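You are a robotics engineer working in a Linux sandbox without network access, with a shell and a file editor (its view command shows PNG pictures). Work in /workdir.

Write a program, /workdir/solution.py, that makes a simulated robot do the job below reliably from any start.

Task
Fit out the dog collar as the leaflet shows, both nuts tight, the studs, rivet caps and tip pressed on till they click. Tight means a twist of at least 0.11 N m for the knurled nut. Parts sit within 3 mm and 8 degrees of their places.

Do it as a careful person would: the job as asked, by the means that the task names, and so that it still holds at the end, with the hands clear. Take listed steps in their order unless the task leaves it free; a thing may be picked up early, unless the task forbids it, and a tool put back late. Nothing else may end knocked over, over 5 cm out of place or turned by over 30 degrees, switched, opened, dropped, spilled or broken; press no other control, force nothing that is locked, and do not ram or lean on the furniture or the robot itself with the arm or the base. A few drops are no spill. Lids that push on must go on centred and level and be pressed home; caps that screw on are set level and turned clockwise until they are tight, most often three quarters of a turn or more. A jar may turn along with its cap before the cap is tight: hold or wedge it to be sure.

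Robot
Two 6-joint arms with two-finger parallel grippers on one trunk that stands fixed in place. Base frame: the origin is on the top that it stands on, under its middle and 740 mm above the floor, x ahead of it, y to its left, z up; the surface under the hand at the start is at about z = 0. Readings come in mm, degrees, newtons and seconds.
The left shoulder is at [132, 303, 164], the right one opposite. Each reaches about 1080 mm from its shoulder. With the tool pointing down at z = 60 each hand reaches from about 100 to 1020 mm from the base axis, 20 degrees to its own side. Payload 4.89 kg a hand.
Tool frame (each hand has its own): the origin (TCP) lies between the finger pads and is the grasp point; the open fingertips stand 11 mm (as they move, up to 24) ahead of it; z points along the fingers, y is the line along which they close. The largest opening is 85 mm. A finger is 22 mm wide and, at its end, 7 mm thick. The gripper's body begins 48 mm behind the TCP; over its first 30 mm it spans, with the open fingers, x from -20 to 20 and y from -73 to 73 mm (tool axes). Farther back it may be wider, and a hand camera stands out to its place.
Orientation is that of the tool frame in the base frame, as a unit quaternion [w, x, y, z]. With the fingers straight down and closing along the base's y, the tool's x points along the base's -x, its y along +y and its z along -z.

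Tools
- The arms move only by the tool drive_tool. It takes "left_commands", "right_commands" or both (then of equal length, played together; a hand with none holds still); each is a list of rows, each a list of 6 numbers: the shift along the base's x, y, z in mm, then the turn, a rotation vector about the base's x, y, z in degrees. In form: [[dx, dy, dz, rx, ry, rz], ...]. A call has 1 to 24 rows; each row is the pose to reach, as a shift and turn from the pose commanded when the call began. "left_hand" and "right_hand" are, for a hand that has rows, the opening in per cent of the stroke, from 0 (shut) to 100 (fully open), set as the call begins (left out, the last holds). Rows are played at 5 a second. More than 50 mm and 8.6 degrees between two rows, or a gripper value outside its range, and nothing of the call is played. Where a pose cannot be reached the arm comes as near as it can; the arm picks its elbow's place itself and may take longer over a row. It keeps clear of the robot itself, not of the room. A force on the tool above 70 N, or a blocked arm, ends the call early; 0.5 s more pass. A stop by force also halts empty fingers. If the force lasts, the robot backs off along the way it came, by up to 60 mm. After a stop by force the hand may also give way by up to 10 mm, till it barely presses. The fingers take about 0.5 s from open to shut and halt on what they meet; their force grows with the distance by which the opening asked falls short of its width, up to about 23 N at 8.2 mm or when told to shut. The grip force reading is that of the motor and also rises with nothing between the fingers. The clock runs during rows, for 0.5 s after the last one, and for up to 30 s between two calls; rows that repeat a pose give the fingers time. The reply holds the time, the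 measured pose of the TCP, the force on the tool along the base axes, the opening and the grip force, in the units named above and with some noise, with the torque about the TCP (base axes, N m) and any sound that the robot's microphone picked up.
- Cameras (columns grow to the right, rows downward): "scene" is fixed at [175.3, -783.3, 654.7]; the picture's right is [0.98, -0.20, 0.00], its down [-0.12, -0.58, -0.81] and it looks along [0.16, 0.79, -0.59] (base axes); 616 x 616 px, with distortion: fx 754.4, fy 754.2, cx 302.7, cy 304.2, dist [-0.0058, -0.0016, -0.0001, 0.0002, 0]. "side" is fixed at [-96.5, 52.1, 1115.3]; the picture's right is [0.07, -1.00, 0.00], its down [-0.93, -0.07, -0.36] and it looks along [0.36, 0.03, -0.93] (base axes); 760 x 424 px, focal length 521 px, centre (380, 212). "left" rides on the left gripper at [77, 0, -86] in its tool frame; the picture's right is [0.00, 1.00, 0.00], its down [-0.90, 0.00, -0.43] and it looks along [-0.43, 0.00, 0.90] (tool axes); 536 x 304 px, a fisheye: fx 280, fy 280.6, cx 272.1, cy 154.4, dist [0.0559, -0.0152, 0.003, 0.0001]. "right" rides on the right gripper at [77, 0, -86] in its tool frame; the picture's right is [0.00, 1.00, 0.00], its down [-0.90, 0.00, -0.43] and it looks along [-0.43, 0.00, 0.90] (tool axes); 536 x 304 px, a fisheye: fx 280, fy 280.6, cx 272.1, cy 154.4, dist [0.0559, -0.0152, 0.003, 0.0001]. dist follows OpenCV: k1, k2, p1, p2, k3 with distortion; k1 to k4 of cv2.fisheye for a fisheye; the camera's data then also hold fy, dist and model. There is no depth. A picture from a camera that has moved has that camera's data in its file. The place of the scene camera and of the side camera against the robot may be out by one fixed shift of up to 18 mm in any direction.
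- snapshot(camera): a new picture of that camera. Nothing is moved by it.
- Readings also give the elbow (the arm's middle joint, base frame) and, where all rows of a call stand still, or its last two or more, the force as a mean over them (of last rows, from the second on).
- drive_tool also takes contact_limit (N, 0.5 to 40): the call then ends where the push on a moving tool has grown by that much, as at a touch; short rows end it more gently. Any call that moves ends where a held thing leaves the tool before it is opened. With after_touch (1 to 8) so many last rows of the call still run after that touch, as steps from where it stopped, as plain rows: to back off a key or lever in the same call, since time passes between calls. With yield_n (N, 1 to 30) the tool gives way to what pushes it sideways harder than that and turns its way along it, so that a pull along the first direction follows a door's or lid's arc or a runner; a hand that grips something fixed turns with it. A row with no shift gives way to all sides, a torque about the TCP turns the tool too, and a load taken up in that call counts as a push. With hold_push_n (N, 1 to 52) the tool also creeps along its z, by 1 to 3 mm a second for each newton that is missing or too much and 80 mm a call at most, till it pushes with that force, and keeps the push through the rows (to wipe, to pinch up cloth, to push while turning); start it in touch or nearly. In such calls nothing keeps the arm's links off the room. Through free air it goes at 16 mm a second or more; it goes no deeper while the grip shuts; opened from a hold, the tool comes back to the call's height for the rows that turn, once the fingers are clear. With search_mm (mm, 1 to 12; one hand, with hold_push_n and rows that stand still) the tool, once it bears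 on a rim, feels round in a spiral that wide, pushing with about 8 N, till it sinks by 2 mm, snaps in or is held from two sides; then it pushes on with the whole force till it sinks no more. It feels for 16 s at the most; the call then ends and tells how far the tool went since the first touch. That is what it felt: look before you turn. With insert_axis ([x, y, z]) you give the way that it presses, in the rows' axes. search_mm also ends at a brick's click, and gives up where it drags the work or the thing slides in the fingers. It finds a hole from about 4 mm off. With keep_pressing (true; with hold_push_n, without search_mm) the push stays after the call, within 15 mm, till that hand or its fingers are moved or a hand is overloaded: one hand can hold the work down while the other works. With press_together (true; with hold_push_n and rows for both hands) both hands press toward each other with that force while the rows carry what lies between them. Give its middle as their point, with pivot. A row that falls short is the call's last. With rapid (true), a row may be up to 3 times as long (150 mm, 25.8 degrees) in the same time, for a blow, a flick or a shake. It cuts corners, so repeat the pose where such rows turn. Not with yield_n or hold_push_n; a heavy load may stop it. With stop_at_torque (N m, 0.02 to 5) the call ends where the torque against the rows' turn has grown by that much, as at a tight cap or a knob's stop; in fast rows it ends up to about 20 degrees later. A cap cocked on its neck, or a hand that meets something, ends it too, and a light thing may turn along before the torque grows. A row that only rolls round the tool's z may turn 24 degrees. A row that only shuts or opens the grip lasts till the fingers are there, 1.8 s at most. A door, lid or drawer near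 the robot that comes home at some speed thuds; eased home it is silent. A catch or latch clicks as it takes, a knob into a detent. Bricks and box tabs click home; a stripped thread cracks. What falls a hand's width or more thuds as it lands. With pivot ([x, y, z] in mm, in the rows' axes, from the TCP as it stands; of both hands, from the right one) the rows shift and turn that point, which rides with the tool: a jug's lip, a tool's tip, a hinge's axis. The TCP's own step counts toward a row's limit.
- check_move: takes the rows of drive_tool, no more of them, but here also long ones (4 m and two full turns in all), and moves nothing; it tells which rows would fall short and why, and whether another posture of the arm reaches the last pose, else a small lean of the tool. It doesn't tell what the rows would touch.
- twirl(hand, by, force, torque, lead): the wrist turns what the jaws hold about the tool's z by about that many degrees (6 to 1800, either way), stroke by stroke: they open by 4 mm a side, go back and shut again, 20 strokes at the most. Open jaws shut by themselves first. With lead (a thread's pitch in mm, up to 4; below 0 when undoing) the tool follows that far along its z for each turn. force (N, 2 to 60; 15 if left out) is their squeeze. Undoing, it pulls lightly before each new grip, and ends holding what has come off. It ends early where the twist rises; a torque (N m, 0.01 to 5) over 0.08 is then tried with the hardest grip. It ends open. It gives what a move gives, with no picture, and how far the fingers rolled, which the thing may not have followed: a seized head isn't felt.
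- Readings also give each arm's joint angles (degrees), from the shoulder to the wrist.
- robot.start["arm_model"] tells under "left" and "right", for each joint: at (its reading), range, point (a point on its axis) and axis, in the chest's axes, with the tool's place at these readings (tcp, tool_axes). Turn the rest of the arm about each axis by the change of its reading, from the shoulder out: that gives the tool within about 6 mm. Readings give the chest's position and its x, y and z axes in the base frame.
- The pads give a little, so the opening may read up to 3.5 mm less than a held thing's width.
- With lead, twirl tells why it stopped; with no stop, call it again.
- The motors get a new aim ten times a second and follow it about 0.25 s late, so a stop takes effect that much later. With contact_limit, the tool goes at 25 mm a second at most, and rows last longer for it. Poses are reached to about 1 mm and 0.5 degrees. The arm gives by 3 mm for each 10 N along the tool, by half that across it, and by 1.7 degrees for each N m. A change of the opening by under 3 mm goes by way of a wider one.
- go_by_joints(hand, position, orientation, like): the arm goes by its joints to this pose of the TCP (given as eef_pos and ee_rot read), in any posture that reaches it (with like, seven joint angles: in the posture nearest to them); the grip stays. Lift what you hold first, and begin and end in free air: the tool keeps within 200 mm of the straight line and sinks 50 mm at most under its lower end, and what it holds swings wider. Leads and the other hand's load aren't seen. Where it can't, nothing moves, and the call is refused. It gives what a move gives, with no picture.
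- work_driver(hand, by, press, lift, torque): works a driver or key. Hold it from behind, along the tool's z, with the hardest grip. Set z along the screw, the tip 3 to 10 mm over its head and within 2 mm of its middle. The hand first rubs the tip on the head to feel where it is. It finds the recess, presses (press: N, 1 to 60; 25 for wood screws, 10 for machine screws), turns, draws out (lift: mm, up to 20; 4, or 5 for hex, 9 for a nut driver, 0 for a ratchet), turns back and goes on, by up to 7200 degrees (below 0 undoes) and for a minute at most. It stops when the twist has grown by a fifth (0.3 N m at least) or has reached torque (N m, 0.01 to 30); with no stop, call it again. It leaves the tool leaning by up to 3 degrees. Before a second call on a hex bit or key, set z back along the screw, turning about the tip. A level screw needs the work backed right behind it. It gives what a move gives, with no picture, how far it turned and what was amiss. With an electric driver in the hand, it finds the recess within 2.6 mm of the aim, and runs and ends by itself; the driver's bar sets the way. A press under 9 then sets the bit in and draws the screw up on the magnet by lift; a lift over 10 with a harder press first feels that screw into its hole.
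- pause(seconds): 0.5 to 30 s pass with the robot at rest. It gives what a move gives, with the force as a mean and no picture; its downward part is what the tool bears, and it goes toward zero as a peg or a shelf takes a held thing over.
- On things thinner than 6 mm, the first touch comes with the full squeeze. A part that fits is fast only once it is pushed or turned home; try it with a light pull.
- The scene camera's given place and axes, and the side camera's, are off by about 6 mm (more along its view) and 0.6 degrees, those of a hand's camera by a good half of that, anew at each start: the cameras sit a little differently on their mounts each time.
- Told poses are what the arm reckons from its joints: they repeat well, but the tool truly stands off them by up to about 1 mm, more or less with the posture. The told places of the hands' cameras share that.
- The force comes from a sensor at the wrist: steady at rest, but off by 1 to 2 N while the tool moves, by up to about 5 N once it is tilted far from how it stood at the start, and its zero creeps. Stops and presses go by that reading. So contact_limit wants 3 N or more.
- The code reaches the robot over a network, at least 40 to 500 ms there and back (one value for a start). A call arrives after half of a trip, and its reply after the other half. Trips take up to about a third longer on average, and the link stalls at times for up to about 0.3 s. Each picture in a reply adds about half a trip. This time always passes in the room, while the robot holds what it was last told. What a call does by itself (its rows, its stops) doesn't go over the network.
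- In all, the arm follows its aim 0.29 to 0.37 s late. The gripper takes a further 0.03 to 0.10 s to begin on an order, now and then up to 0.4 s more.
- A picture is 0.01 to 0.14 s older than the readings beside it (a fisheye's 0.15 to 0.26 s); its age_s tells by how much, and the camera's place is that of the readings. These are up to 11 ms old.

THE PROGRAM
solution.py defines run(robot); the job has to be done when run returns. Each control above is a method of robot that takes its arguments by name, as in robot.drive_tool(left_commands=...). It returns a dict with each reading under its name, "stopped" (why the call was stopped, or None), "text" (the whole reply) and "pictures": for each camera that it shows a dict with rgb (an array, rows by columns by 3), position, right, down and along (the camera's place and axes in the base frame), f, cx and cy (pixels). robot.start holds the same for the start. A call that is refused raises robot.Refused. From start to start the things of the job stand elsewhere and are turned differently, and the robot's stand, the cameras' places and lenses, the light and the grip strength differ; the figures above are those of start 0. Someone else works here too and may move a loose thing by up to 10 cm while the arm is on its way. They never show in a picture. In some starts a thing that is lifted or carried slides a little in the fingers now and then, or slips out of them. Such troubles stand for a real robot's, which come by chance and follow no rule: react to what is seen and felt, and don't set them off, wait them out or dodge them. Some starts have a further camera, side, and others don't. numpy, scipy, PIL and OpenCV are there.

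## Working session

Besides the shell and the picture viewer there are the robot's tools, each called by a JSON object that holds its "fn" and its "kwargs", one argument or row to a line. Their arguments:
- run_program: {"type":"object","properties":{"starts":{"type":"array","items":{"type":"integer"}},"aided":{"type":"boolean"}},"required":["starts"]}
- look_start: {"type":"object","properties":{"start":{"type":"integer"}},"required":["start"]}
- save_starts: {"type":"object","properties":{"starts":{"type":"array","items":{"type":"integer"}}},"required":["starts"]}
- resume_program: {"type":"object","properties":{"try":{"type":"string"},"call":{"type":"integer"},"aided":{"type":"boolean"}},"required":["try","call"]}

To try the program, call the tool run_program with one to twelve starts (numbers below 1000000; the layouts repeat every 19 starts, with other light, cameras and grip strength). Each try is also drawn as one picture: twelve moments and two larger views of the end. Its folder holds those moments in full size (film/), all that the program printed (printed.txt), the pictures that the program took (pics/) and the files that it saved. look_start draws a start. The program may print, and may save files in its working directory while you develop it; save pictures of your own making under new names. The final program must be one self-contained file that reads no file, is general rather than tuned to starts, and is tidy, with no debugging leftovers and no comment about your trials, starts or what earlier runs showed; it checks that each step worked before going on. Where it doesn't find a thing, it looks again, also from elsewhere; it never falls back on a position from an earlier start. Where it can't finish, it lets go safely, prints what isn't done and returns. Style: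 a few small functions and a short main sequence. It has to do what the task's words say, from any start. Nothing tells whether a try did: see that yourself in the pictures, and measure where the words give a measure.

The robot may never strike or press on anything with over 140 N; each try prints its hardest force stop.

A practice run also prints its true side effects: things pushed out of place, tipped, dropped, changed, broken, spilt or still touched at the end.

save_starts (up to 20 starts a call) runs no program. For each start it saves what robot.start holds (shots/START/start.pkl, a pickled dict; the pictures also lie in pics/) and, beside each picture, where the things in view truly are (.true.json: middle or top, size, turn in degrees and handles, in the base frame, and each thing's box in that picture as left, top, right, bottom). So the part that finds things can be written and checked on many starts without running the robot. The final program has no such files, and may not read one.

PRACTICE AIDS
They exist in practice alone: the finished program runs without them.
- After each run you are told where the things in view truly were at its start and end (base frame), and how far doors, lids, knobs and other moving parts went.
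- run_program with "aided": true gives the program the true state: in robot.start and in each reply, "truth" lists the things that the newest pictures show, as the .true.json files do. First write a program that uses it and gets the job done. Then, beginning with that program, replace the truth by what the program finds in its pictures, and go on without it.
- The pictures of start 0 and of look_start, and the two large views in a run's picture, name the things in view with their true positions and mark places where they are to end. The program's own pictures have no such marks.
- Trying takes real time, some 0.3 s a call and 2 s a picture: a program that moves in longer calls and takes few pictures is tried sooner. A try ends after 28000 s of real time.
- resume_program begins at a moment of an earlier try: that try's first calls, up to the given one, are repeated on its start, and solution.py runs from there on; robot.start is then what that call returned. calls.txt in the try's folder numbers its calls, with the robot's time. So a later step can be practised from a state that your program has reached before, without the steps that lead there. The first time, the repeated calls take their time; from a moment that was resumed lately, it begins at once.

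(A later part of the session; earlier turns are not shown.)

```bash
cd /workdir && cat vision.py
```

```text
from contextlib import suppress
from dataclasses import dataclass, replace
from itertools import islice, product

import cv2
import numpy as np
from scipy import fft
from scipy.spatial.transform import Rotation


def frame(yaw, pitch=0.0):
    return Rotation.from_euler("ZY", [yaw, pitch], degrees=True).as_matrix()


def nearest(angle, other, period=360):
    """The angle, changed by whole periods to lie nearest to the other one."""
    return other + (angle - other + period / 2) % period - period / 2


def circle(radius, x=0.0, y=0.0):
    angles = np.linspace(0, 2 * np.pi, 24, endpoint=False)
    return np.c_[x + radius * np.cos(angles), y + radius * np.sin(angles)]


def oblong(x0, x1, half, corner=0.0):
    return np.vstack([circle(corner, x, y) for x in (x0 + corner, x1 - corner) for y in (corner - half, half - corner)])


def mirrored(*points):
    return np.vstack([points, np.multiply(points, (1, -1))])


def prism(outline, *heights):
    return np.vstack([np.c_[outline, np.full(len(outline), z)] for z in heights])


def turned(*profile):
    return np.vstack([prism(circle(radius), z) for radius, z in profile])


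STRAP = [prism(oblong(-284.5, 289.5, 40), 0, 12),
         prism(mirrored((-213, 17), (250, 17), (267.5, 3)), 12, 17),
         prism(oblong(-264, -212.5, 22, 8), 12, 17),
         prism(oblong(-218.7, -147.3, 15), 17, 21.5),
         prism(oblong(-140.7, -134.3, 13), 17, 21.5),
         *[prism(circle(2.7, u, v), 12, 16.5) for u in (-211.5, -80, 30, 140, 210) for v in (-20.5, 20.5)],
         *[prism(circle(1.9, u), 17) for u in (185, 203, 221)],
         *[prism(circle(1.6, u), 17, 22) for u in (-95, -63, -31, 91, 123, 155, 250)],
         *[prism(circle(1.6, u), 17, 25) for u in (-2, 62)],
         *[prism(circle(2, u), 21.5, 32) for u in (-205, -161)]]


def finger_length(width):
    """How far the fingertips stand ahead of the TCP at this opening."""
    return np.sqrt(57 ** 2 - (width / 2 - 6) ** 2) - 32.8


def place(points, pose):
    return points @ frame(*pose[3:5]).T + pose[:3]


def hull(points):
    return cv2.convexHull(points.astype(np.float32), returnPoints=False)[:, 0]


def outline(solids, eye):
    """Points and tangents along the edges of convex solids as seen from the eye; later solids hide earlier ones."""
    def flat(points):
        return (points - eye)[:, :2] / (eye[2] - points[:, 2:])

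    points, tangents = np.zeros((0, 3)), np.zeros((0, 3))
    for solid in solids:
        corners = solid[hull(flat(solid))]
        sides = np.roll(corners, -1, 0) - corners
        lengths = np.linalg.norm(sides, axis=1)
        rim = flat(corners)
        along, offsets = np.roll(rim, -1, 0) - rim, flat(points)[:, None] - rim
        shown = (along[:, 0] * offsets[..., 1] < along[:, 1] * offsets[..., 0]).any(1)
        ends = np.cumsum(lengths)
        marks = np.arange(0.3, ends[-1], np.sqrt(ends[-1]) / 6)
        side = np.searchsorted(ends, marks)
        unit = sides[side] / lengths[side, None]
        points = np.vstack([points[shown], corners[side] + unit * (marks - ends[side] + lengths[side])[:, None]])
        tangents = np.vstack([tangents[shown], unit])
    return points, tangents


def camera_axes(picture):
    return Rotation.from_matrix(np.c_[picture["right"], picture["down"], picture["along"]]).as_matrix()


class Camera:
    """A hand camera's told place and axes in the tool frame; mount (a shift and a turn) corrects them."""

    def __init__(self, picture, tcp, tool_axes):
        self.place = (picture["position"] - tcp) @ tool_axes
        self.axes = tool_axes.T @ camera_axes(picture)
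        self.mount = np.zeros(6)


class View:
    """A hand camera's picture with its fisheye geometry and the parts of it that the fingers leave free."""

    def __init__(self, picture, camera, width):
        self.rgb, self.mount = picture["rgb"], camera.mount
        self.told_eye, self.told_axes = np.array(picture["position"], float), camera_axes(picture)
        self.focal = np.array([picture["f"], picture["fy"]])
        self.middle = np.array([picture["cx"], picture["cy"]])
        self.lens = np.r_[np.array(picture["dist"])[3::-1], 1]
        self.materials = materials(self.rgb)
        self.free = np.ones(self.rgb.shape[:2], np.uint8)
        self.tool_axes = self.told_axes @ camera.axes.T
        self.tcp = self.told_eye - self.tool_axes @ camera.place
        for side in (1, -1):
            finger = [(x, side * (width / 2 + y), finger_length(width) - back)
                      for x in (-12, 12) for y, back in ((0, 0), (8, 0), (18, 30), (0, 36), (45, 42), (55, 70), (0, 70))]
            self.hide(np.array(finger) @ self.tool_axes.T + self.tcp)

    def hide(self, solid):
        pixels = self.project(solid)
        cv2.fillConvexPoly(self.free, np.int32(pixels[hull(pixels)]), 0)

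    @property
    def eye(self):
        return self.told_eye + self.told_axes @ self.mount[:3]

    @property
    def focus(self):
        """Where the camera's axis meets the table."""
        return self.eye - self.told_axes[:, 2] * self.eye[2] / self.told_axes[2, 2]

    def project(self, points, mount=None):
        mount = self.mount if mount is None else mount
        local = ((points - self.told_eye) @ self.told_axes - mount[:3]) @ Rotation.from_rotvec(mount[3:], degrees=True).as_matrix()
        off_axis = np.hypot(local[..., 0], local[..., 1]) + 1e-9
        angle = np.arctan2(off_axis, local[..., 2])
        scale = angle * np.polyval(self.lens, np.minimum(angle, 1.5) ** 2) / off_axis
        return local[..., :2] * scale[..., None] * self.focal + self.middle

    def sample(self, image, pixels):
        return cv2.remap(image, pixels.astype(np.float32), None, cv2.INTER_CUBIC)

    def keep_changes(self, earlier):
        """Leave only what has changed since an earlier view from nearly the same place."""
        pixels = np.indices(self.free.shape[::-1]).T
        slant = (pixels - self.middle) / self.focal
        angle = np.linalg.norm(slant, axis=2, keepdims=True)
        points = self.eye + 400 * np.dstack([slant * np.sinc(angle / np.pi), np.cos(angle)]) @ self.told_axes.T
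        now = shades(self.rgb)
        before = self.sample(shades(earlier.rgb), pixels + earlier.project(points) - self.project(points))
        before += np.median(now - before, (0, 1))
        step = now - np.clip(now, cv2.erode(before, None), cv2.dilate(before, None))
        changed = ramp(np.linalg.norm(step, axis=2), 0.04, 0.1)
        changed *= cv2.erode(self.free, np.ones((9, 9)))
        self.free &= cv2.dilate(np.uint8(cv2.erode(changed, np.ones((2, 2))) > 0.5), np.ones((25, 25)))
        table = self.materials["table"]
        self.materials = {name: np.maximum(like, 0.4 * (1 - table)) * changed for name, like in self.materials.items()}
        self.materials["table"] = np.maximum(table, 1 - changed)

    def edges(self, solids, pose, reach):
        """For the solids' visible outline: its points, the nearest edge in the picture, normals and weights."""
        points, tangents = outline(solids, (self.eye - pose[:3]) @ frame(*pose[3:5]))
        pixels = self.project(place(points, pose))
        along = self.project(place(points + 0.1 * tangents, pose)) - pixels
        along /= np.linalg.norm(along, axis=1, keepdims=True)
        normals = along[:, ::-1] * (1, -1)
        shown = self.sample(self.free, pixels[:, None] + normals[:, None] * [[-3], [3]]).min(1) > 0
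        across = np.arange(-reach - 1.5, reach + 1.6, 0.5)
        lines = pixels[:, None] + normals[:, None] * across[:, None]
        profiles = sum(self.sample(self.rgb.astype(np.float32), lines + k * along[:, None]) for k in (-1, 0, 1)) / 3
        brightness = profiles.mean((1, 2))
        steps = np.log((profiles[:, 4:] + 70) / (profiles[:, :-4] + 70)) * (brightness + 70)[:, None, None]
        slope = np.linalg.norm(steps - 0.5 * steps.mean(2, keepdims=True), axis=2)
        peaks = (slope[:, 1:-1] >= slope[:, :-2]) & (slope[:, 1:-1] > slope[:, 2:])
        best = np.argmax(np.sqrt(slope[:, 1:-1]) * peaks * np.exp(-0.5 * (across[3:-3] / reach) ** 2), axis=1)
        before, top, after = (slope[np.arange(len(best)), best + k] for k in range(3))
        offsets = across[best + 3] + 0.25 * np.clip((after - before) / (2 * top - before - after + 1e-6), -1, 1)
        weights = peaks.any(1) * top ** 2 / (top ** 2 + 30 + 0.5 * brightness)
        return points[shown], (pixels + normals * offsets[:, None])[shown], normals[shown], weights[shown]


def align(views, solids, pose, spread, reaches=(3, 2, 1.5), mount_spread=(0,) * 6):
    """Fit a pose (x, y, z, yaw, pitch), and the camera mount if it may vary, to the edges in the views.

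    Returns the pose and the share of the outline that lies on clear edges."""
    spread = np.r_[spread, mount_spread]
    free = np.flatnonzero(spread)
    first = np.r_[pose, views[0].mount]
    values = first.copy()
    for reach in reaches:
        found = [view.edges(solids, values[:5], reach) for view in views]

        def misses(trial):
            return np.concatenate([((view.project(place(points, trial), trial[5:]) - pixels) * normals).sum(1)
                                   for view, (points, pixels, normals, _) in zip(views, found)])

        miss, clear = misses(values), np.concatenate([edges[3] for edges in found])
        slopes = np.array([(misses(values + 0.01 * np.eye(11)[k]) - miss) / 0.01 for k in free]).T
        step = np.zeros(len(free))
        for softness in reach * np.array([2, 1, 0.5, 0.3, 0.3, 0.3]):
            weighted = slopes.T * clear / (1 + ((miss + slopes @ step) / softness) ** 2) ** 2
            step = np.linalg.solve(weighted @ slopes + np.diag(spread[free] ** -2.0),
                                   (first - values)[free] / spread[free] ** 2 - weighted @ miss)
        values[free] += step
        views[0].mount[:] = values[5:]
    return values[:5], np.sum(clear * (np.abs(miss + slopes @ step) < 0.9)) / max(len(clear), 20)


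@dataclass(eq=False)
class Kind:
    """A kind of part. Its origin is the middle of its underside (of the tip: under its dome), x runs along it."""
    name: str
    face: list            # outlines seen from above, holes included
    level: float          # their height over the origin
    solids: list          # convex solids whose edges show close up
    colour: str
    width: float = 0.0    # between the fingers
    period: float = 0.0   # turn after which it looks the same; 0 if round
    floor: float = 0.0    # height of what it usually lies on
    stand: float = 0.0    # height of its origin over that
    lean: float = 0.0     # its pitch as it lies loose
    snaps: bool = False
    least: float = 0.28   # lowest score that a sighting of it may have
    grip: tuple = (0.0, 0.0, 2.0)  # where the fingertips go

    @property
    def radius(self):
        return np.linalg.norm(self.face[0], axis=1).max()


def flat_kind(name, face, level, colour, **more):
    return Kind(name, face, level, [prism(outline, level) for outline in face], colour, **more)


def stone(colour):
    dome = turned(*[(6.1 * np.cos(a), 7.8 + 5.0 * np.sin(a)) for a in np.linspace(0, 1.5, 6)])
    return Kind(colour + " stud", [circle(6.1)], 9.5, [turned((7.3, 0), (7.3, 7.4)), dome], colour, 14.6, snaps=True)


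def d_shape(radius, back):
    arc = [(-4.5 + radius * np.sin(a), radius * np.cos(a)) for a in np.radians(np.arange(0, 91, 18))]
    return mirrored((back, radius), *arc)


TIP_FACE = mirrored((-14, 19), (1.7, 19), (20.2, 4), (21.6, 0.5))
JIG = Kind("strap", [mirrored((-264, 17), (250, 17), (267.5, 3)), oblong(-218.7, -147.3, 15)], 3, STRAP, "leather", period=360)
BUCKLE = flat_kind("buckle", [oblong(-19.3, 19.3, 21.8, 4), *[oblong(-15, 15, 8.2) + (0, y) for y in (-9.3, 9.3)]], 2.5, "wire",
                   width=44, period=180, floor=13, grip=(0, 0, -1.8))
RING = flat_kind("lead ring", [d_shape(21.8, -17.3), d_shape(17.6, -13.1)], 2.5, "wire",
                 width=44, period=360, floor=13, grip=(-6, 0, -3))
TAB = flat_kind("cover tab", [oblong(-48, 48, 15.5, 6), circle(3, -22), circle(3, 22)], 5, "leather",
                width=31, period=180, floor=13, grip=(0, 0, -1))
PLATE = flat_kind("name plate", [oblong(-42, 42, 12, 7), circle(2.8, -32), circle(2.8, 32)], 3, "bright",
                  width=24, period=180, floor=13, grip=(0, 0, -0.8))
NUT = Kind("knurled nut", [circle(9)], 8, [turned((9, 0), (9, 8), (5.7, 9.3)), turned((9, 8))], "brass", 18)
CAP = Kind("rivet cap", [circle(6)], 7, [turned((5.9, 0), (5.9, 7.2), (4.2, 9.1)), turned((5.9, 7.2))], "brass", 12, snaps=True)
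CONE = Kind("cone stud", [circle(7)], 8, [turned((7, 0), (7, 7.3)), turned((7, 7.3), (1, 18))], "steel", 14, snaps=True, least=0.2)
RED, TEAL = STONES = stone("red"), stone("teal")
TIP = Kind("strap tip", [TIP_FACE], 2.7, [prism(TIP_FACE, 0, 2.7), prism(TIP_FACE, 2.7), turned((5.2, 2.7), (5.2, 5.6))],
           "brass", width=38, period=360, stand=4, lean=11, snaps=True, grip=(-5, 0, -1.5))


PARTS = [BUCKLE, RING, TAB, PLATE, NUT, CAP, CONE, RED, TEAL, TIP]


def ramp(value, zero, one):
    return np.clip((value - zero) / (one - zero), 0, 1)


def standing_out(image, size):
    """By how much things narrower than this many pixels rise over their surroundings."""
    return cv2.morphologyEx(cv2.GaussianBlur(image, (0, 0), 0.7), cv2.MORPH_TOPHAT, np.ones((size, size)))


def materials(rgb):
    """How much each pixel looks like the table and like each material, from 0 to 1."""
    light = np.log(cv2.GaussianBlur(rgb.astype(np.float32), (0, 0), 0.6) + 4)
    warm, cool = light[..., 0] - light[..., 1], light[..., 2] - light[..., 1]
    green = (warm < -0.08) & (cool < -0.08)
    if green.sum() > 1000:
        warm, cool = warm - np.median(warm[green]) - 0.22, cool - np.median(cool[green]) - 0.25
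    teal = ramp(warm, -0.35, -0.7) * ramp(cool, -0.3, -0.15)
    return {"table": ramp(warm, -0.02, -0.1) * (1 - teal), "teal": teal, "red": ramp(warm, 0.4, 0.9),
            "brass": ramp(warm - cool, 0.3, 0.6) * ramp(warm, -0.1, 0) * ramp(warm, 0.6, 0.4),
            "wire": ramp(standing_out(light[..., 1] - 2 * cool, 11), 0.1, 0.35),
            "bright": ramp(standing_out(light.min(2), 61), 0.3, 0.7) * ramp(np.hypot(warm, cool), 0.4, 0.25),
            "leather": ramp(warm, 0.2, 0.38),
            "steel": ramp(np.hypot(warm, cool), 0.3, 0.12)}


def shades(rgb):
    """The picture on a log scale, with brightness counting less than colour."""
    light = np.log(cv2.GaussianBlur(rgb.astype(np.float32), (0, 0), 0.8) + 25)
    return light - 0.5 * light.mean(2, keepdims=True)


def edge_field(rgb):
    """Direction of the edges as a doubled angle, with a length near 1 where an edge is clear."""
    light = shades(rgb)
    dx, dy = cv2.Sobel(light, -1, 1, 0) / 8, cv2.Sobel(light, -1, 0, 1) / 8
    return np.array([dx * dx - dy * dy, 2 * dx * dy]).sum(3) / ((dx * dx + dy * dy).sum(2) + 0.02 ** 2)


def stencil(kind, yaw, scale):
    """The kind's face, the band round it and its edge field, as drawn in a plan."""
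    half = int((kind.radius + 8) / scale)
    fine = np.zeros((8 * half + 4,) * 2, np.uint8)
    shapes = [outline[hull(outline)] @ frame(yaw)[:2, :2].T for outline in kind.face]
    cv2.fillPoly(fine, [np.int32(16 * (4 * shape / scale + 4 * half + 1.5)) for shape in shapes], 255, shift=4)
    away = cv2.distanceTransform(255 - fine, cv2.DIST_L2, 3) * scale / 4
    face, band = (cv2.resize(np.float32(part), None, fx=0.25, fy=0.25, interpolation=cv2.INTER_AREA)
                  for part in (fine > 0, (away > 3) & (away < 7)))
    dx, dy = cv2.Sobel(face, -1, 1, 0), cv2.Sobel(face, -1, 0, 1)
    strength = (dx * dx + dy * dy).sum()
    return np.array([face / face.sum(), band / band.sum(), (dx * dx - dy * dy) / strength, 2 * dx * dy / strength])


def evidence(view, kind, places, rest):
    """Plans of what speaks for the kind, in the order of its stencil."""
    pixels = view.project(np.dstack([places, np.full(places.shape[:2], rest + kind.level)]))
    shown = cv2.erode(view.sample(view.free, pixels), np.ones((5, 5)))
    inner, table = (view.sample(view.materials[name], pixels) for name in (kind.colour, "table"))
    outer = table if rest == kind.stand else (1 - inner) * (1 - 0.5 * table)
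    return np.float32([inner, outer, *edge_field(view.sample(view.rgb, pixels))]) * shown


def sightings(views, middles, reach, kind, rest, count=4, yaws=None):
    """Each view's likeliest (score, pose) pairs for a part of this kind that rests at this height near a middle."""
    scale = max((views[0].eye[2] - rest - kind.level) / 280, kind.radius / 70)
    size = fft.next_fast_len(int(2 * (reach + kind.radius + 8) / scale), True)
    offsets = (np.indices((size, size)).T - size / 2) * scale
    spectra = [fft.rfft2(evidence(view, kind, middle[:2] + offsets, rest)) for view, middle in zip(views, middles)]
    best, best_yaw = np.zeros((2, len(views), size, size), np.float32)
    for yaw in yaws or np.arange(0, kind.period or 1, np.degrees(2.5 * scale / kind.radius)):
        pattern = stencil(kind, yaw, scale)
        wanted = fft.rfft2(pattern, (size, size)).conj()
        for spectrum, scores, turns in zip(spectra, best, best_yaw):
            products = spectrum * wanted
            products[2] += products[3]
            inner, outer, match = fft.irfft2(products[:3], (size, size))
            score = (np.maximum(match, 0) + 0.2) * (inner + 0.2) * outer / 1.44
            turns[score > scores] = yaw
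            np.maximum(scores, score, out=scores)
    half, found = len(pattern[0]) // 2, []
    for scores, turns, middle in zip(best[:, :-2 * half, :-2 * half], best_yaw, middles):
        places = middle[:2] + offsets[half:-half, half:-half]
        for _ in range(count):
            peak = np.unravel_index(scores.argmax(), scores.shape)
            found.append((scores[peak], np.r_[places[peak], rest, turns[peak], kind.lean]))
            scores[np.linalg.norm(places - places[peak], axis=2) < 14] = 0
    return sorted(found, key=lambda sighting: -sighting[0])


def tipped(kind, tilt, underside):
    """A round kind's solids as it lies tipped over toward x; seen from its underside it shows its socket."""
    solids = kind.solids[::-1] + [turned((kind.width / 2, 0)), turned((2.4, 0))] if underside else kind.solids
    solids = [(solid - (0, 0, 3.7)) @ frame(0, tilt).T for solid in solids]
    return [solid - (0, 0, np.vstack(solids)[:, 2].min()) for solid in solids]


def likeness(view, kind, solids, underside):
    """How well the picture's colours suit a round part's solids, and how dark its socket is if that shows."""
    painted = np.zeros(view.free.shape, np.float32)
    for number, solid in enumerate(solids):
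        pixels, is_top = view.project(solid), number == (0 if underside else 1)
        cv2.fillConvexPoly(painted, np.int32(16 * pixels[hull(pixels)]), float(is_top or kind not in STONES), shift=4)
    column, row = np.int32(view.project(np.vstack(solids).mean(0)))
    window = np.s_[max(row - 35, 0):row + 35, max(column - 35, 0):column + 35]
    both = np.array([painted[window], view.materials[kind.colour][window]])
    overlap = (both.min(0).sum() + 10) / (both.max(0).sum() + 20)
    middle = solids[-1].mean(0)
    socket, rim = (np.median(view.sample(view.rgb, view.project(middle + size * (solids[-1] - middle))[None]).sum(2)) + 20
                   for size in (0.5, 1.7))
    return 0.4 * overlap + 0.3 * underside * np.clip(np.log(rim / socket), -0.3, 0.6)


def postures(view, kind, guess, tilts):
    """Yield (score, share of clear outline, pose) for ways that a round part may lie; the pitch is its tilt."""
    for tilt, shift in product(tilts, (0, 3, -3, -6)):
        for yaw in range(0, 360, 30 if tilt % 180 else 360):
            underside = (view.eye - guess[:3]) @ frame(yaw, tilt)[:, 2] < 0
            solids = tipped(kind, tilt, underside)
            start = np.r_[guess[:2] + shift * view.tool_axes[:2, 0], guess[2], yaw, 0]
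            pose, share = align([view], solids, start, [2.5, 2.5, 0, 15 * bool(tilt % 180), 0], (4, 3, 2, 1.5))
            score = share + likeness(view, kind, [place(solid, pose) for solid in solids], underside)
            yield score - 0.04 * bool(tilt), share, np.r_[pose[:4], tilt]
```

```bash
cd /workdir && ls -d runs/031* && grep -n "=====" runs/031_start238/log.txt | head && cut -c1-210 runs/031_start238/log.txt | tail -45
```

```text
runs/031_start210
runs/031_start211
runs/031_start212
runs/031_start228
runs/031_start236
runs/031_start238
runs/031_start241
runs/031_start246
47:===== buckle -239
76:===== lead ring -129
97:===== lead ring -129
155:===== lead ring -129
209:===== cover tab -183
230:===== cover tab -183
275:===== cover tab -183
321:===== cover tab -183
424:===== cover tab -183
633:===== cover tab -183
  #489 1030.6 15 r [232.7, 287.8, 51.9] -6 F [0.5, 1.3, -0.6] Mz -0.01 w 40.0 0.2 
  #490 picture 114
LOCATE cover tab 0.55 [233.1, 288.2, 0.0, 173.09, 0.0] TRUE cover tab [232.0, 288.0, 6.0] yaw -6.0 tilt 4 [0.0, 11.0]
  #491 1034.4 11 r [233.5, 287.9, 22.6] -6 F [-0.2, 0.5, 0.9] Mz 0.0 w 40.0 0.0 stopped in row 11 (right hand): the force on the tool changed by as much as was asked; the commanded pose now lies on the row's li
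  #492 1035.7 1 r [233.4, 288.3, 23.5] -6 F [0.1, 1.0, 1.4] Mz -0.03 w 30.7 19.4 
  #493 1037.5 4 r [233.5, 288.2, 37.7] -6 F [0.2, 1.0, -1.2] Mz -0.01 w 30.7 19.3 
ROOM 60.33 [308.0, 290.0, 0.0, -180.0, 0.0]
PLAN [308.0, 290.0, 23.7, 0.0, 0.0] w31 a0.0 t0 cost 1.5
  #496 1040.2 6 r [308.1, 290.4, 45.4] 1 F [0.7, 0.6, -1.2] Mz 0.0 w 30.7 20.2 
  #497 1044.4 24 r [308.1, 290.2, 28.6] 1 F [0.7, 1.3, 0.9] Mz 0.0 w 30.7 20.0 stopped in row 17 (right hand): the force on the tool changed by as much as was asked; the commanded pose now lies on the row's li
LOWERED 3 [-0.05, 0.2, 5.1, 0.69, 0.46] False
  #498 1045.8 15 r [308.0, 290.2, 28.6] 1 F [0.5, 0.8, 0.8] Mz 0.0 w 30.7 20.0 stopped in row 3 (right hand): the force on the tool changed by as much as was asked; the commanded pose now lies on the row's lin
LOWERED 3 [-0.15, 0.2, 5.1, 0.69, 0.57] False
  #499 1047.2 1 r [308.0, 290.2, 28.5] 1 F [0.1, 1.3, -0.9] Mz 0.01 w 40.8 0.0 
  #500 1049.1 5 r [308.3, 289.4, 50.5] 1 F [0.1, 1.3, -0.7] Mz -0.02 w 40.8 0.0 
  #501 1050.2 1 r [308.3, 289.4, 50.5] 1 F [0.3, 1.4, -0.8] Mz -0.02 w 40.8 0.0 
PLAN [308.0, 290.0, 23.7, 0.0, 0.0] w31 a0.0 t0 cost 1.5
  #503 1052.3 4 r [308.1, 289.9, 118.5] 1 F [-0.2, 0.9, -0.5] Mz -0.01 w 40.8 0.1 
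  #504 picture 115
FLOORS 0.0 {0: 0.84, 5: 0.43, 13: 0.33}
LOCATE cover tab 0.76 [308.67, 290.6, 0.0, 0.11, 0.0] TRUE cover tab [307.0, 290.0, 6.0] yaw 0.0 tilt 5 [0.0, 13.0]
PLAN [308.67, 290.6, 23.7, 0.11, 0.0] w31 a0.0 t0 cost 1.5
  #506 1056.8 2 r [308.9, 291.0, 118.4] 1 F [0.2, 0.0, -0.8] Mz 0.01 w 40.8 0.0 
  #507 1060.7 15 r [308.5, 291.0, 52.1] 1 F [0.2, 0.7, -0.2] Mz 0.01 w 40.8 0.0 
  #508 picture 116
LOCATE cover tab 0.58 [308.95, 291.01, 0.0, -0.52, 0.0] TRUE cover tab [307.0, 290.0, 6.0] yaw 0.0 tilt 5 [0.0, 13.0]
  #509 1064.2 11 r [308.8, 291.4, 22.5] 0 F [-0.4, 0.5, 0.0] Mz 0.01 w 40.8 0.1 stopped in row 11 (right hand): the force on the tool changed by as much as was asked; the commanded pose now lies on the row's li
  #510 1065.5 1 r [308.7, 291.4, 23.9] 0 F [-0.5, 0.3, 1.9] Mz -0.01 w 30.7 19.8 
  #511 1067.2 4 r [308.8, 291.0, 37.7] 0 F [-0.1, 1.2, -1.0] Mz -0.02 w 30.7 20.2 
  #512 1071.8 18 r [395.8, 133.7, 64.6] -89 F [-0.4, 0.6, -1.0] Mz -0.01 w 30.7 20.2 
  #513 picture 117
HELD cover tab fit 0.56 [-0.58, 0.44, -0.0] 2.69 [0.56, 0.35, 0.37, 0.35] [395.41, 134.43, 40.86, -90.04, 0.0] TRUE cover tab [395.0, 136.0, 48.0] yaw -89.0 tilt 5 [41.0, 54.0]
STRAP 0.31 [-0.12, -0.9, -0.44, 0.03, -0.05]
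  #514 1074.0 4 r [395.7, 133.8, 58.3] -90 F [-0.2, 1.2, -0.4] Mz 0.0 w 30.7 19.2 
  #515 1077.3 12 r [395.4, 134.2, 44.1] -90 F [0.0, 1.0, -0.3] Mz 0.02 w 30.7 19.7 
LOWERED 4 [0.02, 0.37, -1.3, -0.13, -0.0] False
  #516 1078.7 1 r [395.4, 134.2, 44.1] -90 F [-0.1, 1.0, -0.1] Mz 0.02 w 40.8 0.0 
  #517 1080.7 5 r [394.8, 133.8, 65.3] -90 F [-0.3, 1.0, -1.5] Mz -0.01 w 40.8 0.0 
  #518 1082.2 3 r [395.3, 133.9, 93.8] -90 F [0.4, 0.6, -0.8] Mz -0.01 w 40.8 0.1 
  #519 picture 118
STRAP 0.26 [-0.0, -0.05, -0.25, 0.03, -0.04]
SEATED cover tab False 0.26 [0.49, 1.01, -0.38] [395.68, 133.33, 21.5, -90.04, 0.0] TRUE cover tab [395.0, 136.0, 15.0] yaw -90.0 tilt 0 [12.0, 17.0]
MISHAP the cover tab is not in its place
GAVE UP cover tab the cover tab is not in its place
  #520 1086.9 16 r [330.1, -0.2, 249.6] 0 F [0.0, 1.1, -0.8] Mz 0.0 w 40.8 0.1 
```

```bash
cd /workdir && cat debug.py drops2.py; cat rec.py; cat ed.py
```

```text
import pickle as _pk, time as _tm, traceback as _tb
def note(*a):
    def f(x):
        if isinstance(x, (np.ndarray, list, tuple)) and len(x) and isinstance(np.ravel(x)[0], (float, np.floating)): return np.round(np.array(x, float), 2).tolist()
        return round(float(x), 2) if isinstance(x, (float, np.floating)) else x
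    print(*map(f, a), file=open('log.txt', 'a'))
class _Rec:
    def __init__(s, robot):
        s.robot = robot; s.start = robot.start; s.Refused = robot.Refused; s.n = 0; s.pics = 0; s.truth = None
        s.f = open('rec.pkl', 'wb'); s.keep('start', {}, robot.start)
    def keep(s, name, kw, r):
        r = dict(r); r['pictures'] = {k: {**p, 'rgb': cv2.imencode('.png', p['rgb'])[1]} for k, p in (r.get('pictures') or {}).items()}
        _pk.dump((name, kw, r), s.f); s.f.flush()
    def __getattr__(s, name):
        def call(**kw):
            r = getattr(s.robot, name)(**kw); s.n += 1; s.keep(name, kw, r)
            if r.get('truth'): s.truth = r['truth']
            side = 'left' if any(k.startswith('left') for k in kw) or 'left' in kw.values() else 'right'
            if name == 'snapshot': s.pics += 1; note(f'  #{s.n} picture {s.pics - 1}'); return r
            extra = ' / '.join(l for l in r['text'].split('\n') if l.strip() and not l.startswith(('clock', 'left_', 'right_', 'chest', 'left joints', 'right joints', 'head pan')))
            if name == 'check_move': s.why = extra; return r
            j = r[side + '_joint angles']; rows = kw.get(side + '_commands', [])
            note(f'  #{s.n} {r["clock"]} {name if name != "drive_tool" else len(rows)} {side[0]}', r[side + '_eef_pos'], round((j[6] - j[0]) * (1 if side == 'left' else -1)), 'F', r[side + '_force'], 'Mz', r[side + '_moment'][2], 'w', r[side + '_width'], r[side + '_grasp_force'], extra[:130])
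            return r
        return call
_run = run
def run(robot):
    global REC
    REC = _Rec(robot); t = _tm.time()
    try: _run(REC)
    except Exception: note(_tb.format_exc()); print(_tb.format_exc()[-600:])
    print('real', round(_tm.time() - t), 'from', _tm.strftime('%H:%M:%S', _tm.gmtime(t)))
def true(p):
    T = REC.truth or []
    if not T: return ''
    t = min(T, key=lambda t: np.hypot(*(np.array(t['centre'][:2]) - p[:2])) + 3 * (t['name'] in ('collar strap', 'cover tab', 'name plate')))
    return f"TRUE {t['name']} {t['centre']} yaw {t['yaw']} tilt {t['tilt']} {t['foot_top_z']}" if np.hypot(*(np.array(t['centre'][:2]) - p[:2])) < 20 else 'TRUE none'
def dropped(bench, kind):
    bench.hand.look(); T = list(REC.truth or []); T += REC.robot.snapshot(camera="scene").get("truth") or []
    T = [t for t in T if t['name'].split()[-1] == kind.name.split()[-1]]
    t = min(T, key=lambda t: apart(t['centre'], bench.hand.pose)) if T else dict(centre=[0, 0, 0], tilt=-1)
    note("DROPPED", kind.name, bench.hand.pose[:3], t['centre'], "tilt", t['tilt'], "uv", bench.along(np.array(t['centre']))[:2].round())
_aim = aim_at_seat
_rng = None
_done = {}
STEPS = [s for s in STEPS if s[0].period]
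def aim_at_seat(bench, u, z):
    global _rng
    hand = bench.hand; hold, kind = hand.hold, hand.hold.kind
    if _rng is None: _rng = np.random.default_rng(int(abs(bench.strap[0] * 1e5)))
    _done[u] = _done.get(u, 0) + 1
    if _done[u] <= 2 and bench.attempt < 3 and _rng.random() < 0.75:
        yaw = nearest(bench.strap[3] - hold.turn, np.clip(hand.aim[3], -10, 10), kind.period)
        end = hold.tool_pose(bench.spot(u, 42), yaw)
        way = [p for p in hand.steps(bench.route(end), 15, 7.2) if apart(p, end) > 8] + [end]
        k = _rng.integers(min(2, len(way) - 1), len(way))
        hand.glide(way[:k + 1]); hand.hold = None; hand.grip(hand.width + 11); hand.glide([hand.aim])
        raise Mishap("slipped on purpose")
    return _aim(bench, u, z)
ATTEMPTS = 8
_fit = fit
def fit(bench, kind, u, z):
    try: _fit(bench, kind, u, z)
    except Mishap as m:
        note("GAVE UP", kind.name, m); print("GAVE UP", kind.name, m); raise
import pickle,cv2,numpy as np,glob
def load(d):
    if '/' not in str(d): d=sorted(glob.glob(f'runs/*_start{d}'))[-1]
    out=[]; f=open(d+'/rec.pkl','rb')
    while True:
        try: n,kw,r=pickle.load(f)
        except (EOFError,pickle.UnpicklingError): break
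        for p in r['pictures'].values(): p['rgb']=cv2.imdecode(p['rgb'],1)
        out.append((n,kw,r))
    return out
def pics(d):
    return [dict(list(r['pictures'].values())[0],truth=r.get('truth'),call=i,side=kw['camera']) for i,(n,kw,r) in enumerate(load(d)) if n=='snapshot']
def sheet(ims,out='v/a.png',cols=3,scale=1,rot=True,labels=None):
    ims=[cv2.resize(np.ascontiguousarray(i[::-1,::-1] if rot else i),None,fx=scale,fy=scale,interpolation=cv2.INTER_CUBIC) for i in ims]
    h=max(i.shape[0] for i in ims); w=max(i.shape[1] for i in ims)
    W=np.zeros((h*((len(ims)+cols-1)//cols),w*cols,3),np.uint8)
    for k,i in enumerate(ims):
        if i.ndim==2: i=np.dstack([i]*3)
        cv2.putText(i,str(labels[k] if labels else k),(3,12),0,.45,(255,255,0)); W[k//cols*h:k//cols*h+i.shape[0],k%cols*w:k%cols*w+i.shape[1]]=i
    cv2.imwrite(out,W[...,::-1])
import re
class Ed:
    def __init__(s,f): s.f=f; s.s=open(f).read()
    def rep(s,a,b):
        assert a in s.s,a
        s.s=s.s.replace(a,b)
    def func(s,name,new):
        m=re.search(r'^def '+name+r'\(.*?(?=^\n\n(def |class |@)|\Z)',s.s,re.S|re.M); assert m,name
        s.s=s.s[:m.start()]+new.strip('\n')+'\n'+s.s[m.end():]
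    def save(s): open(s.f,'w').write(s.s)
```

```bash
cd /workdir && sed -n 275,440p runs/031_start238/log.txt | cut -c1-170 | grep -v "picture" | head -130
```

```text
===== cover tab -183
  #198 414.0 15 r [389.9, 99.6, 250.2] 0 F [-0.3, -0.5, -0.6] Mz -0.04 w 85.1 0.0 
AGAIN ['0.31 [396. 133.  19.]', '0.26 [396. 113.  19.]', '0.25 [395. 156.  19.]']
  #200 421.3 7 r [320.5, 100.3, 250.0] 7 F [0.2, -1.4, -0.1] Mz -0.15 w 85.1 0.0 
AGAIN ['0.31 [396. 133.  19.]', '0.26 [396. 113.  19.]', '0.25 [395. 156.  19.]', '0.13 [310.  66.   5.]']
  #202 428.4 9 r [389.7, 329.6, 249.8] -1 F [0.6, -0.7, -0.7] Mz -0.01 w 85.1 0.1 
AGAIN ['0.31 [396. 133.  19.]', '0.26 [396. 113.  19.]', '0.25 [395. 156.  19.]', '0.24 [395. 165.  19.]']
  #204 435.7 7 r [320.2, 300.3, 250.5] 8 F [-1.2, -0.6, -0.2] Mz -0.06 w 85.1 0.0 
AGAIN ['0.31 [396. 133.  19.]', '0.26 [396. 113.  19.]', '0.25 [395. 156.  19.]', '0.24 [395. 165.  19.]']
  #206 443.9 14 r [389.7, -150.2, 249.8] -1 F [0.0, -1.1, -0.2] Mz -0.02 w 85.1 0.1 
AGAIN ['0.31 [396. 133.  19.]', '0.26 [396. 113.  19.]', '0.25 [395. 156.  19.]', '0.24 [395. 165.  19.]']
  #208 451.4 7 r [320.0, -110.1, 250.3] 4 F [1.2, -0.6, 0.0] Mz -0.08 w 85.1 0.0 
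AGAIN ['0.31 [396. 133.  19.]', '0.26 [396. 113.  19.]', '0.25 [395. 156.  19.]', '0.24 [395. 165.  19.]']
  #210 458.1 6 r [329.8, -310.1, 249.9] -2 F [-1.1, -0.5, -0.4] Mz -0.08 w 85.1 0.1 
AGAIN ['0.31 [396. 133.  19.]', '0.26 [396. 113.  19.]', '0.25 [395. 156.  19.]', '0.24 [395. 165.  19.]']
  #212 465.2 7 r [389.7, -399.6, 250.4] -1 F [0.4, 0.9, -0.7] Mz 0.01 w 85.1 0.0 
AGAIN ['0.31 [396. 133.  19.]', '0.26 [396. 113.  19.]', '0.25 [395. 156.  19.]', '0.24 [395. 165.  19.]']
  #214 473.3 9 r [330.3, -520.9, 250.0] -8 F [-0.2, -0.4, 0.2] Mz -0.07 w 85.1 0.1 
AGAIN ['0.31 [396. 133.  19.]', '0.26 [396. 113.  19.]', '0.25 [395. 156.  19.]', '0.24 [395. 165.  19.]']
  #216 479.3 1 r [330.3, -520.8, 249.9] -8 F [-0.2, -0.9, -0.4] Mz -0.11 w 40.0 0.0 
PLAN [396.05, 133.14, 41.4, -90.8, 0.0] w31 a0.0 t0 cost 6.08
  #218 484.2 18 r [396.4, 133.3, 136.4] -91 F [-0.1, -0.3, 0.5] Mz -0.01 w 40.0 0.2 
FLOORS 19.0 {19: 0.38}
LOCATE cover tab 0.72 [395.2, 132.75, 19.0, 90.38, 0.0] TRUE cover tab [395.0, 133.0, 25.0] yaw 90.0 tilt 180 [22.0, 27.0]
PLAN [395.2, 132.75, 41.4, -89.62, 0.0] w31 a0.0 t0 cost 150.29
  #221 488.1 2 r [395.1, 133.0, 136.3] -90 F [-0.2, 0.5, -0.2] Mz -0.01 w 40.0 0.1 
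  #222 492.0 15 r [395.4, 133.3, 68.9] -90 F [0.0, 0.4, 0.1] Mz 0.0 w 40.0 0.1 
LOCATE cover tab 0.48 [395.82, 133.09, 19.0, 90.53, 0.0] TRUE cover tab [395.0, 133.0, 25.0] yaw 90.0 tilt 180 [22.0, 27.0]
  #224 495.4 9 r [394.9, 133.5, 40.6] -90 F [0.1, 0.1, -0.2] Mz -0.01 w 40.0 0.1 
  #225 496.8 1 r [394.8, 133.5, 40.8] -90 F [0.0, 0.1, 0.5] Mz -0.02 w 31.2 19.8 
  #226 498.5 4 r [395.9, 133.7, 56.0] -90 F [0.5, 0.0, -2.3] Mz -0.02 w 31.2 19.6 
ROOM 59.96 [322.0, 282.0, 0.0, -180.0, 0.0]
PLAN [322.0, 282.0, 23.7, 0.0, 0.0] w31 a0.0 t0 cost 1.5
  #229 503.7 18 r [322.3, 283.0, 56.9] -1 F [-4.1, -6.0, 25.1] Mz -0.09 w 33.9 20.2 
MISHAP the arm fell short
===== cover tab -183
ROOM 59.96 [322.0, 282.0, 0.0, -180.0, 0.0]
PLAN [322.0, 282.0, 23.7, 0.0, 0.0] w31 a0.0 t0 cost 1.5
  #232 506.0 4 r [320.8, 283.0, 40.2] 0 F [-4.3, -1.6, 19.1] Mz -0.39 w 34.4 19.8 
  #233 508.4 24 r [321.6, 281.7, 32.4] 0 F [-1.1, -0.6, -2.0] Mz -0.17 w 33.9 19.5 stopped in row 8 (right hand): the force on the tool changed by as much as was asked; t
LOWERED 3 [0.01, -0.3, 10.59, -0.23, 0.69] False
  #234 509.9 19 r [321.4, 281.2, 31.9] 0 F [-0.2, 0.6, 0.6] Mz -0.11 w 33.9 19.9 stopped in row 3 (right hand): the force on the tool changed by as much as was asked; the
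LOWERED 3 [-0.19, -0.8, 10.09, 0.11, 0.57] False
  #235 511.2 1 r [321.4, 281.2, 31.9] 1 F [0.4, 0.5, 0.4] Mz -0.02 w 43.2 0.0 
  #236 513.2 5 r [321.3, 281.1, 53.9] 1 F [0.1, 0.3, -1.0] Mz -0.02 w 43.2 0.0 
  #237 515.0 1 r [321.3, 281.1, 53.8] 1 F [-0.6, 0.3, -1.2] Mz -0.01 w 40.0 0.2 
PLAN [322.0, 282.0, 23.7, 0.0, 0.0] w31 a0.0 t0 cost 0.0
  #239 517.0 4 r [322.2, 281.5, 119.4] 1 F [0.8, -0.2, -0.9] Mz -0.02 w 40.0 0.0 
FLOORS 0.0 {0: 0.35, 5: 0.36, 13: 0.36}
LOCATE cover tab 0.43 [300.34, 282.16, 0.0, 178.26, 0.0] TRUE cover tab [292.0, 283.0, 17.0] yaw 178.0 tilt 177 [12.0, 21.0]
PLAN [300.34, 282.16, 23.7, -1.74, 0.0] w31 a0.0 t0 cost 1.48
  #242 522.0 2 r [300.8, 282.2, 119.0] -1 F [0.3, -0.3, -0.5] Mz 0.01 w 40.0 0.1 
  #243 526.0 15 r [301.0, 282.5, 51.5] -1 F [0.2, 0.8, 0.6] Mz 0.01 w 40.0 0.0 
LOCATE cover tab 0.32 [292.76, 281.93, 0.0, 177.94, 0.0] TRUE cover tab [292.0, 283.0, 17.0] yaw 178.0 tilt 177 [12.0, 21.0]
PICK FAILED no cover tab is there [322.0, 282.0, 0.0, -180.0, 0.0]
  #245 529.1 8 r [320.2, 300.0, 250.6] 9 F [-0.9, -0.8, -0.2] Mz -0.12 w 85.1 0.1 
AGAIN ['0.35 [293. 283.   0.]', '0.30 [312. 282.   0.]', '0.28 [262. 286.   0.]', '0.13 [310.  66.   5.]']
  #247 535.7 7 r [390.3, 329.8, 250.0] 1 F [-0.3, -0.2, -0.9] Mz -0.01 w 85.1 0.0 
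AGAIN ['0.35 [440. 277.   0.]', '0.35 [293. 283.   0.]', '0.34 [463. 276.   0.]', '0.34 [488. 276.   0.]']
  #249 543.1 9 r [319.4, 100.6, 250.0] 9 F [-0.2, -0.7, -0.3] Mz -0.08 w 85.1 0.1 
AGAIN ['0.35 [440. 277.   0.]', '0.35 [293. 283.   0.]', '0.34 [463. 276.   0.]', '0.34 [488. 276.   0.]']
  #251 550.7 7 r [390.2, 100.6, 249.9] 1 F [0.1, 0.0, -0.2] Mz 0.0 w 85.1 0.0 
AGAIN ['0.35 [292. 292.   0.]', '0.35 [440. 277.   0.]', '0.35 [293. 283.   0.]', '0.34 [463. 276.   0.]']
  #253 558.6 9 r [319.7, -109.8, 250.4] 6 F [-0.7, -0.1, 0.2] Mz -0.04 w 85.1 0.1 
AGAIN ['0.35 [292. 292.   0.]', '0.35 [440. 277.   0.]', '0.35 [293. 283.   0.]', '0.34 [463. 276.   0.]']
  #255 564.6 7 r [389.9, -150.0, 250.1] 0 F [-0.2, 0.2, -0.6] Mz 0.0 w 85.1 0.0 
AGAIN ['0.35 [292. 292.   0.]', '0.35 [440. 277.   0.]', '0.35 [293. 283.   0.]', '0.34 [463. 276.   0.]']
  #257 572.1 9 r [330.1, -310.1, 249.9] 0 F [-0.3, -0.3, -0.5] Mz -0.05 w 85.1 0.0 
AGAIN ['0.35 [292. 292.   0.]', '0.35 [440. 277.   0.]', '0.35 [293. 283.   0.]', '0.34 [463. 276.   0.]']
  #259 579.2 7 r [390.1, -400.6, 250.0] 1 F [-0.5, 0.0, -0.3] Mz -0.01 w 85.1 0.0 
AGAIN ['0.35 [292. 292.   0.]', '0.35 [440. 277.   0.]', '0.35 [293. 283.   0.]', '0.34 [463. 276.   0.]']
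  #261 588.1 9 r [329.8, -520.0, 249.5] -8 F [-0.3, -0.9, -0.4] Mz -0.12 w 85.1 0.1 
AGAIN ['0.35 [292. 292.   0.]', '0.35 [440. 277.   0.]', '0.35 [293. 283.   0.]', '0.34 [463. 276.   0.]']
  #263 593.3 1 r [329.8, -520.0, 249.4] -8 F [-0.5, -1.0, -0.1] Mz -0.13 w 40.3 0.1 
PLAN [291.56, 291.92, 23.7, 0.0, 0.0] w31 a0.0 t0 cost 1.5
  #265 598.7 21 r [291.3, 292.3, 118.8] 0 F [0.4, 0.6, -0.5] Mz 0.01 w 40.3 0.1 
FLOORS 0.0 {0: 0.34, 5: 0.35, 13: 0.41}
LOCATE cover tab 0.38 [303.72, 280.99, 0.0, 178.1, 0.0] TRUE cover tab [292.0, 283.0, 17.0] yaw 178.0 tilt 177 [12.0, 21.0]
PLAN [303.72, 280.99, 23.7, -1.9, 0.0] w31 a0.0 t0 cost 14.81
  #268 603.0 2 r [304.4, 280.7, 118.9] -2 F [-0.4, 0.4, -0.1] Mz 0.0 w 40.3 0.1 
  #269 607.0 15 r [303.8, 280.7, 51.8] -2 F [0.9, 0.6, -0.2] Mz 0.0 w 40.3 0.0 
LOCATE cover tab 0.35 [296.08, 281.75, 0.0, 177.77, 0.0] TRUE cover tab [292.0, 283.0, 17.0] yaw 178.0 tilt 177 [12.0, 21.0]
PICK FAILED no cover tab is there [291.56, 291.92, 0.0, 0.0, 0.0]
  #271 608.7 1 r [303.8, 280.7, 51.9] -2 F [1.0, 0.0, -0.5] Mz 0.0 w 40.3 0.1 
PLAN [292.63, 283.41, 23.7, -3.6, 0.0] w31 a0.0 t0 cost 1.43
  #273 610.7 4 r [292.5, 283.3, 118.2] -3 F [0.5, 0.7, -1.0] Mz 0.01 w 40.3 0.1 
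FLOORS 0.0 {0: 0.38, 5: 0.37, 13: 0.41}
LOCATE cover tab 0.37 [303.6, 281.58, 0.0, 178.11, 0.0] TRUE cover tab [292.0, 283.0, 17.0] yaw 178.0 tilt 177 [12.0, 21.0]
PLAN [303.6, 281.58, 23.7, -1.89, 0.0] w31 a0.0 t0 cost 1.46
  #276 615.5 2 r [303.6, 281.6, 118.7] -2 F [-0.2, -0.1, -0.7] Mz -0.01 w 40.3 0.0 
  #277 619.4 15 r [303.6, 281.8, 51.5] -2 F [0.0, -0.1, 0.5] Mz 0.02 w 40.3 0.1 
LOCATE cover tab 0.19 [293.05, 282.86, 0.0, 176.12, 0.0] TRUE cover tab [292.0, 283.0, 17.0] yaw 178.0 tilt 177 [12.0, 21.0]
PICK FAILED no cover tab is there [292.63, 283.41, 0.0, 176.4, 0.0]
  #279 621.2 1 r [303.5, 281.7, 51.5] -2 F [0.3, -0.1, 0.0] Mz 0.02 w 40.3 0.1 
PLAN [311.92, 282.13, 23.7, -3.6, 0.0] w31 a0.0 t0 cost 0.07
  #281 623.2 4 r [311.7, 282.0, 118.8] -3 F [0.2, 0.1, -0.8] Mz -0.02 w 40.3 0.0 
FLOORS 0.0 {0: 0.37, 5: 0.37, 13: 0.42}
LOCATE cover tab 0.43 [301.43, 281.5, 0.0, 178.07, 0.0] TRUE cover tab [292.0, 283.0, 17.0] yaw 178.0 tilt 177 [12.0, 21.0]
PLAN [301.43, 281.5, 23.7, -1.93, 0.0] w31 a0.0 t0 cost 0.04
  #284 628.1 2 r [301.5, 281.9, 118.7] -2 F [0.4, 0.3, -0.8] Mz 0.01 w 40.3 0.1 
  #285 632.1 15 r [301.8, 281.9, 51.7] -2 F [-0.5, -0.1, -0.4] Mz 0.02 w 40.3 0.0 
LOCATE cover tab 0.35 [296.83, 281.35, 0.0, 177.93, 0.0] TRUE cover tab [292.0, 283.0, 17.0] yaw 178.0 tilt 177 [12.0, 21.0]
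PICK FAILED no cover tab is there [311.92, 282.13, 0.0, 176.4, 0.0]
  #287 634.0 1 r [301.8, 281.9, 51.6] -2 F [-0.4, 0.3, -0.2] Mz 0.01 w 40.3 0.2 
PLAN [261.78, 285.98, 23.7, -7.35, 0.0] w31 a0.0 t0 cost 1.65
  #289 636.0 4 r [261.2, 285.7, 119.1] -7 F [0.3, 0.2, 0.0] Mz -0.03 w 40.3 0.1 
FLOORS 0.0 {0: 0.25, 5: 0.33, 13: 0.33}
LOCATE cover tab 0.46 [267.6, 284.32, 13.0, 176.71, 0.0] TRUE none
PLAN [267.6, 284.32, 35.4, -3.29, 0.0] w31 a0.0 t0 cost 1.57
  #292 640.3 2 r [267.7, 284.1, 130.9] -3 F [-0.3, 0.2, 0.0] Mz -0.02 w 40.3 0.0 
  #293 644.3 15 r [267.9, 284.6, 63.8] -3 F [0.1, -0.6, 0.1] Mz -0.01 w 40.3 0.0 
LOCATE cover tab 0.41 [266.85, 283.93, 13.0, 179.25, 0.0] TRUE none
  #295 647.7 9 r [266.9, 283.4, 35.6] 0 F [0.9, 0.6, -0.2] Mz 0.0 w 40.3 0.0 
  #296 649.0 1 r [266.9, 283.4, 35.6] 0 F [0.5, -0.4, 0.0] Mz -0.01 w 31.2 19.7 
  #297 650.7 4 r [266.7, 283.3, 50.8] 0 F [0.1, 0.3, -0.5] Mz -0.05 w 31.2 19.7 
  #298 655.3 18 r [395.0, 133.8, 64.4] -89 F [0.7, -0.3, 0.6] Mz 0.02 w 31.2 19.6 
HELD cover tab fit 0.23 [-0.24, 0.29, -0.0] 0.68 [0.23, 0.22, 0.2, 0.17] [395.1, 134.76, 41.73, -270.04, 0.0] TRUE none
MISHAP the cover tab has slid in the fingers
===== cover tab -183
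ROOM 59.96 [322.0, 282.0, 0.0, -180.0, 0.0]
PLAN [322.0, 282.0, 23.7, 0.0, 0.0] w31 a0.0 t0 cost 1.5
  #302 660.9 18 r [322.3, 282.7, 47.9] 0 F [-0.1, -1.1, 7.7] Mz 0.02 w 30.7 20.0 
  #303 662.1 24 r [322.4, 283.0, 48.1] 0 F [0.7, 0.1, 1.6] Mz 0.02 w 30.7 20.0 stopped in row 2 (right hand): the force on the tool changed by as much as was asked; the c
LOWERED 3 [0.62, 1.0, 25.5, 0.34, 0.57] False
  #304 663.7 24 r [322.5, 282.4, 48.1] 0 F [-0.1, 0.6, 0.4] Mz 0.01 w 30.7 19.8 stopped in row 3 (right hand): the force on the tool changed by as much as was asked; the 
LOWERED 3 [0.72, 0.4, 25.5, 0.34, 0.57] False
  #305 665.0 1 r [322.5, 282.4, 48.1] 0 F [-0.3, 0.4, -0.5] Mz 0.0 w 40.0 0.0 
  #306 667.0 5 r [322.5, 282.5, 69.9] 0 F [0.4, 0.2, -0.5] Mz -0.03 w 40.3 0.1 
  #307 668.1 1 r [322.5, 282.6, 69.8] 0 F [0.5, 0.1, 0.2] Mz -0.03 w 40.3 0.2 
PLAN [322.0, 282.0, 23.7, 0.0, 0.0] w31 a0.0 t0 cost 1.5
```

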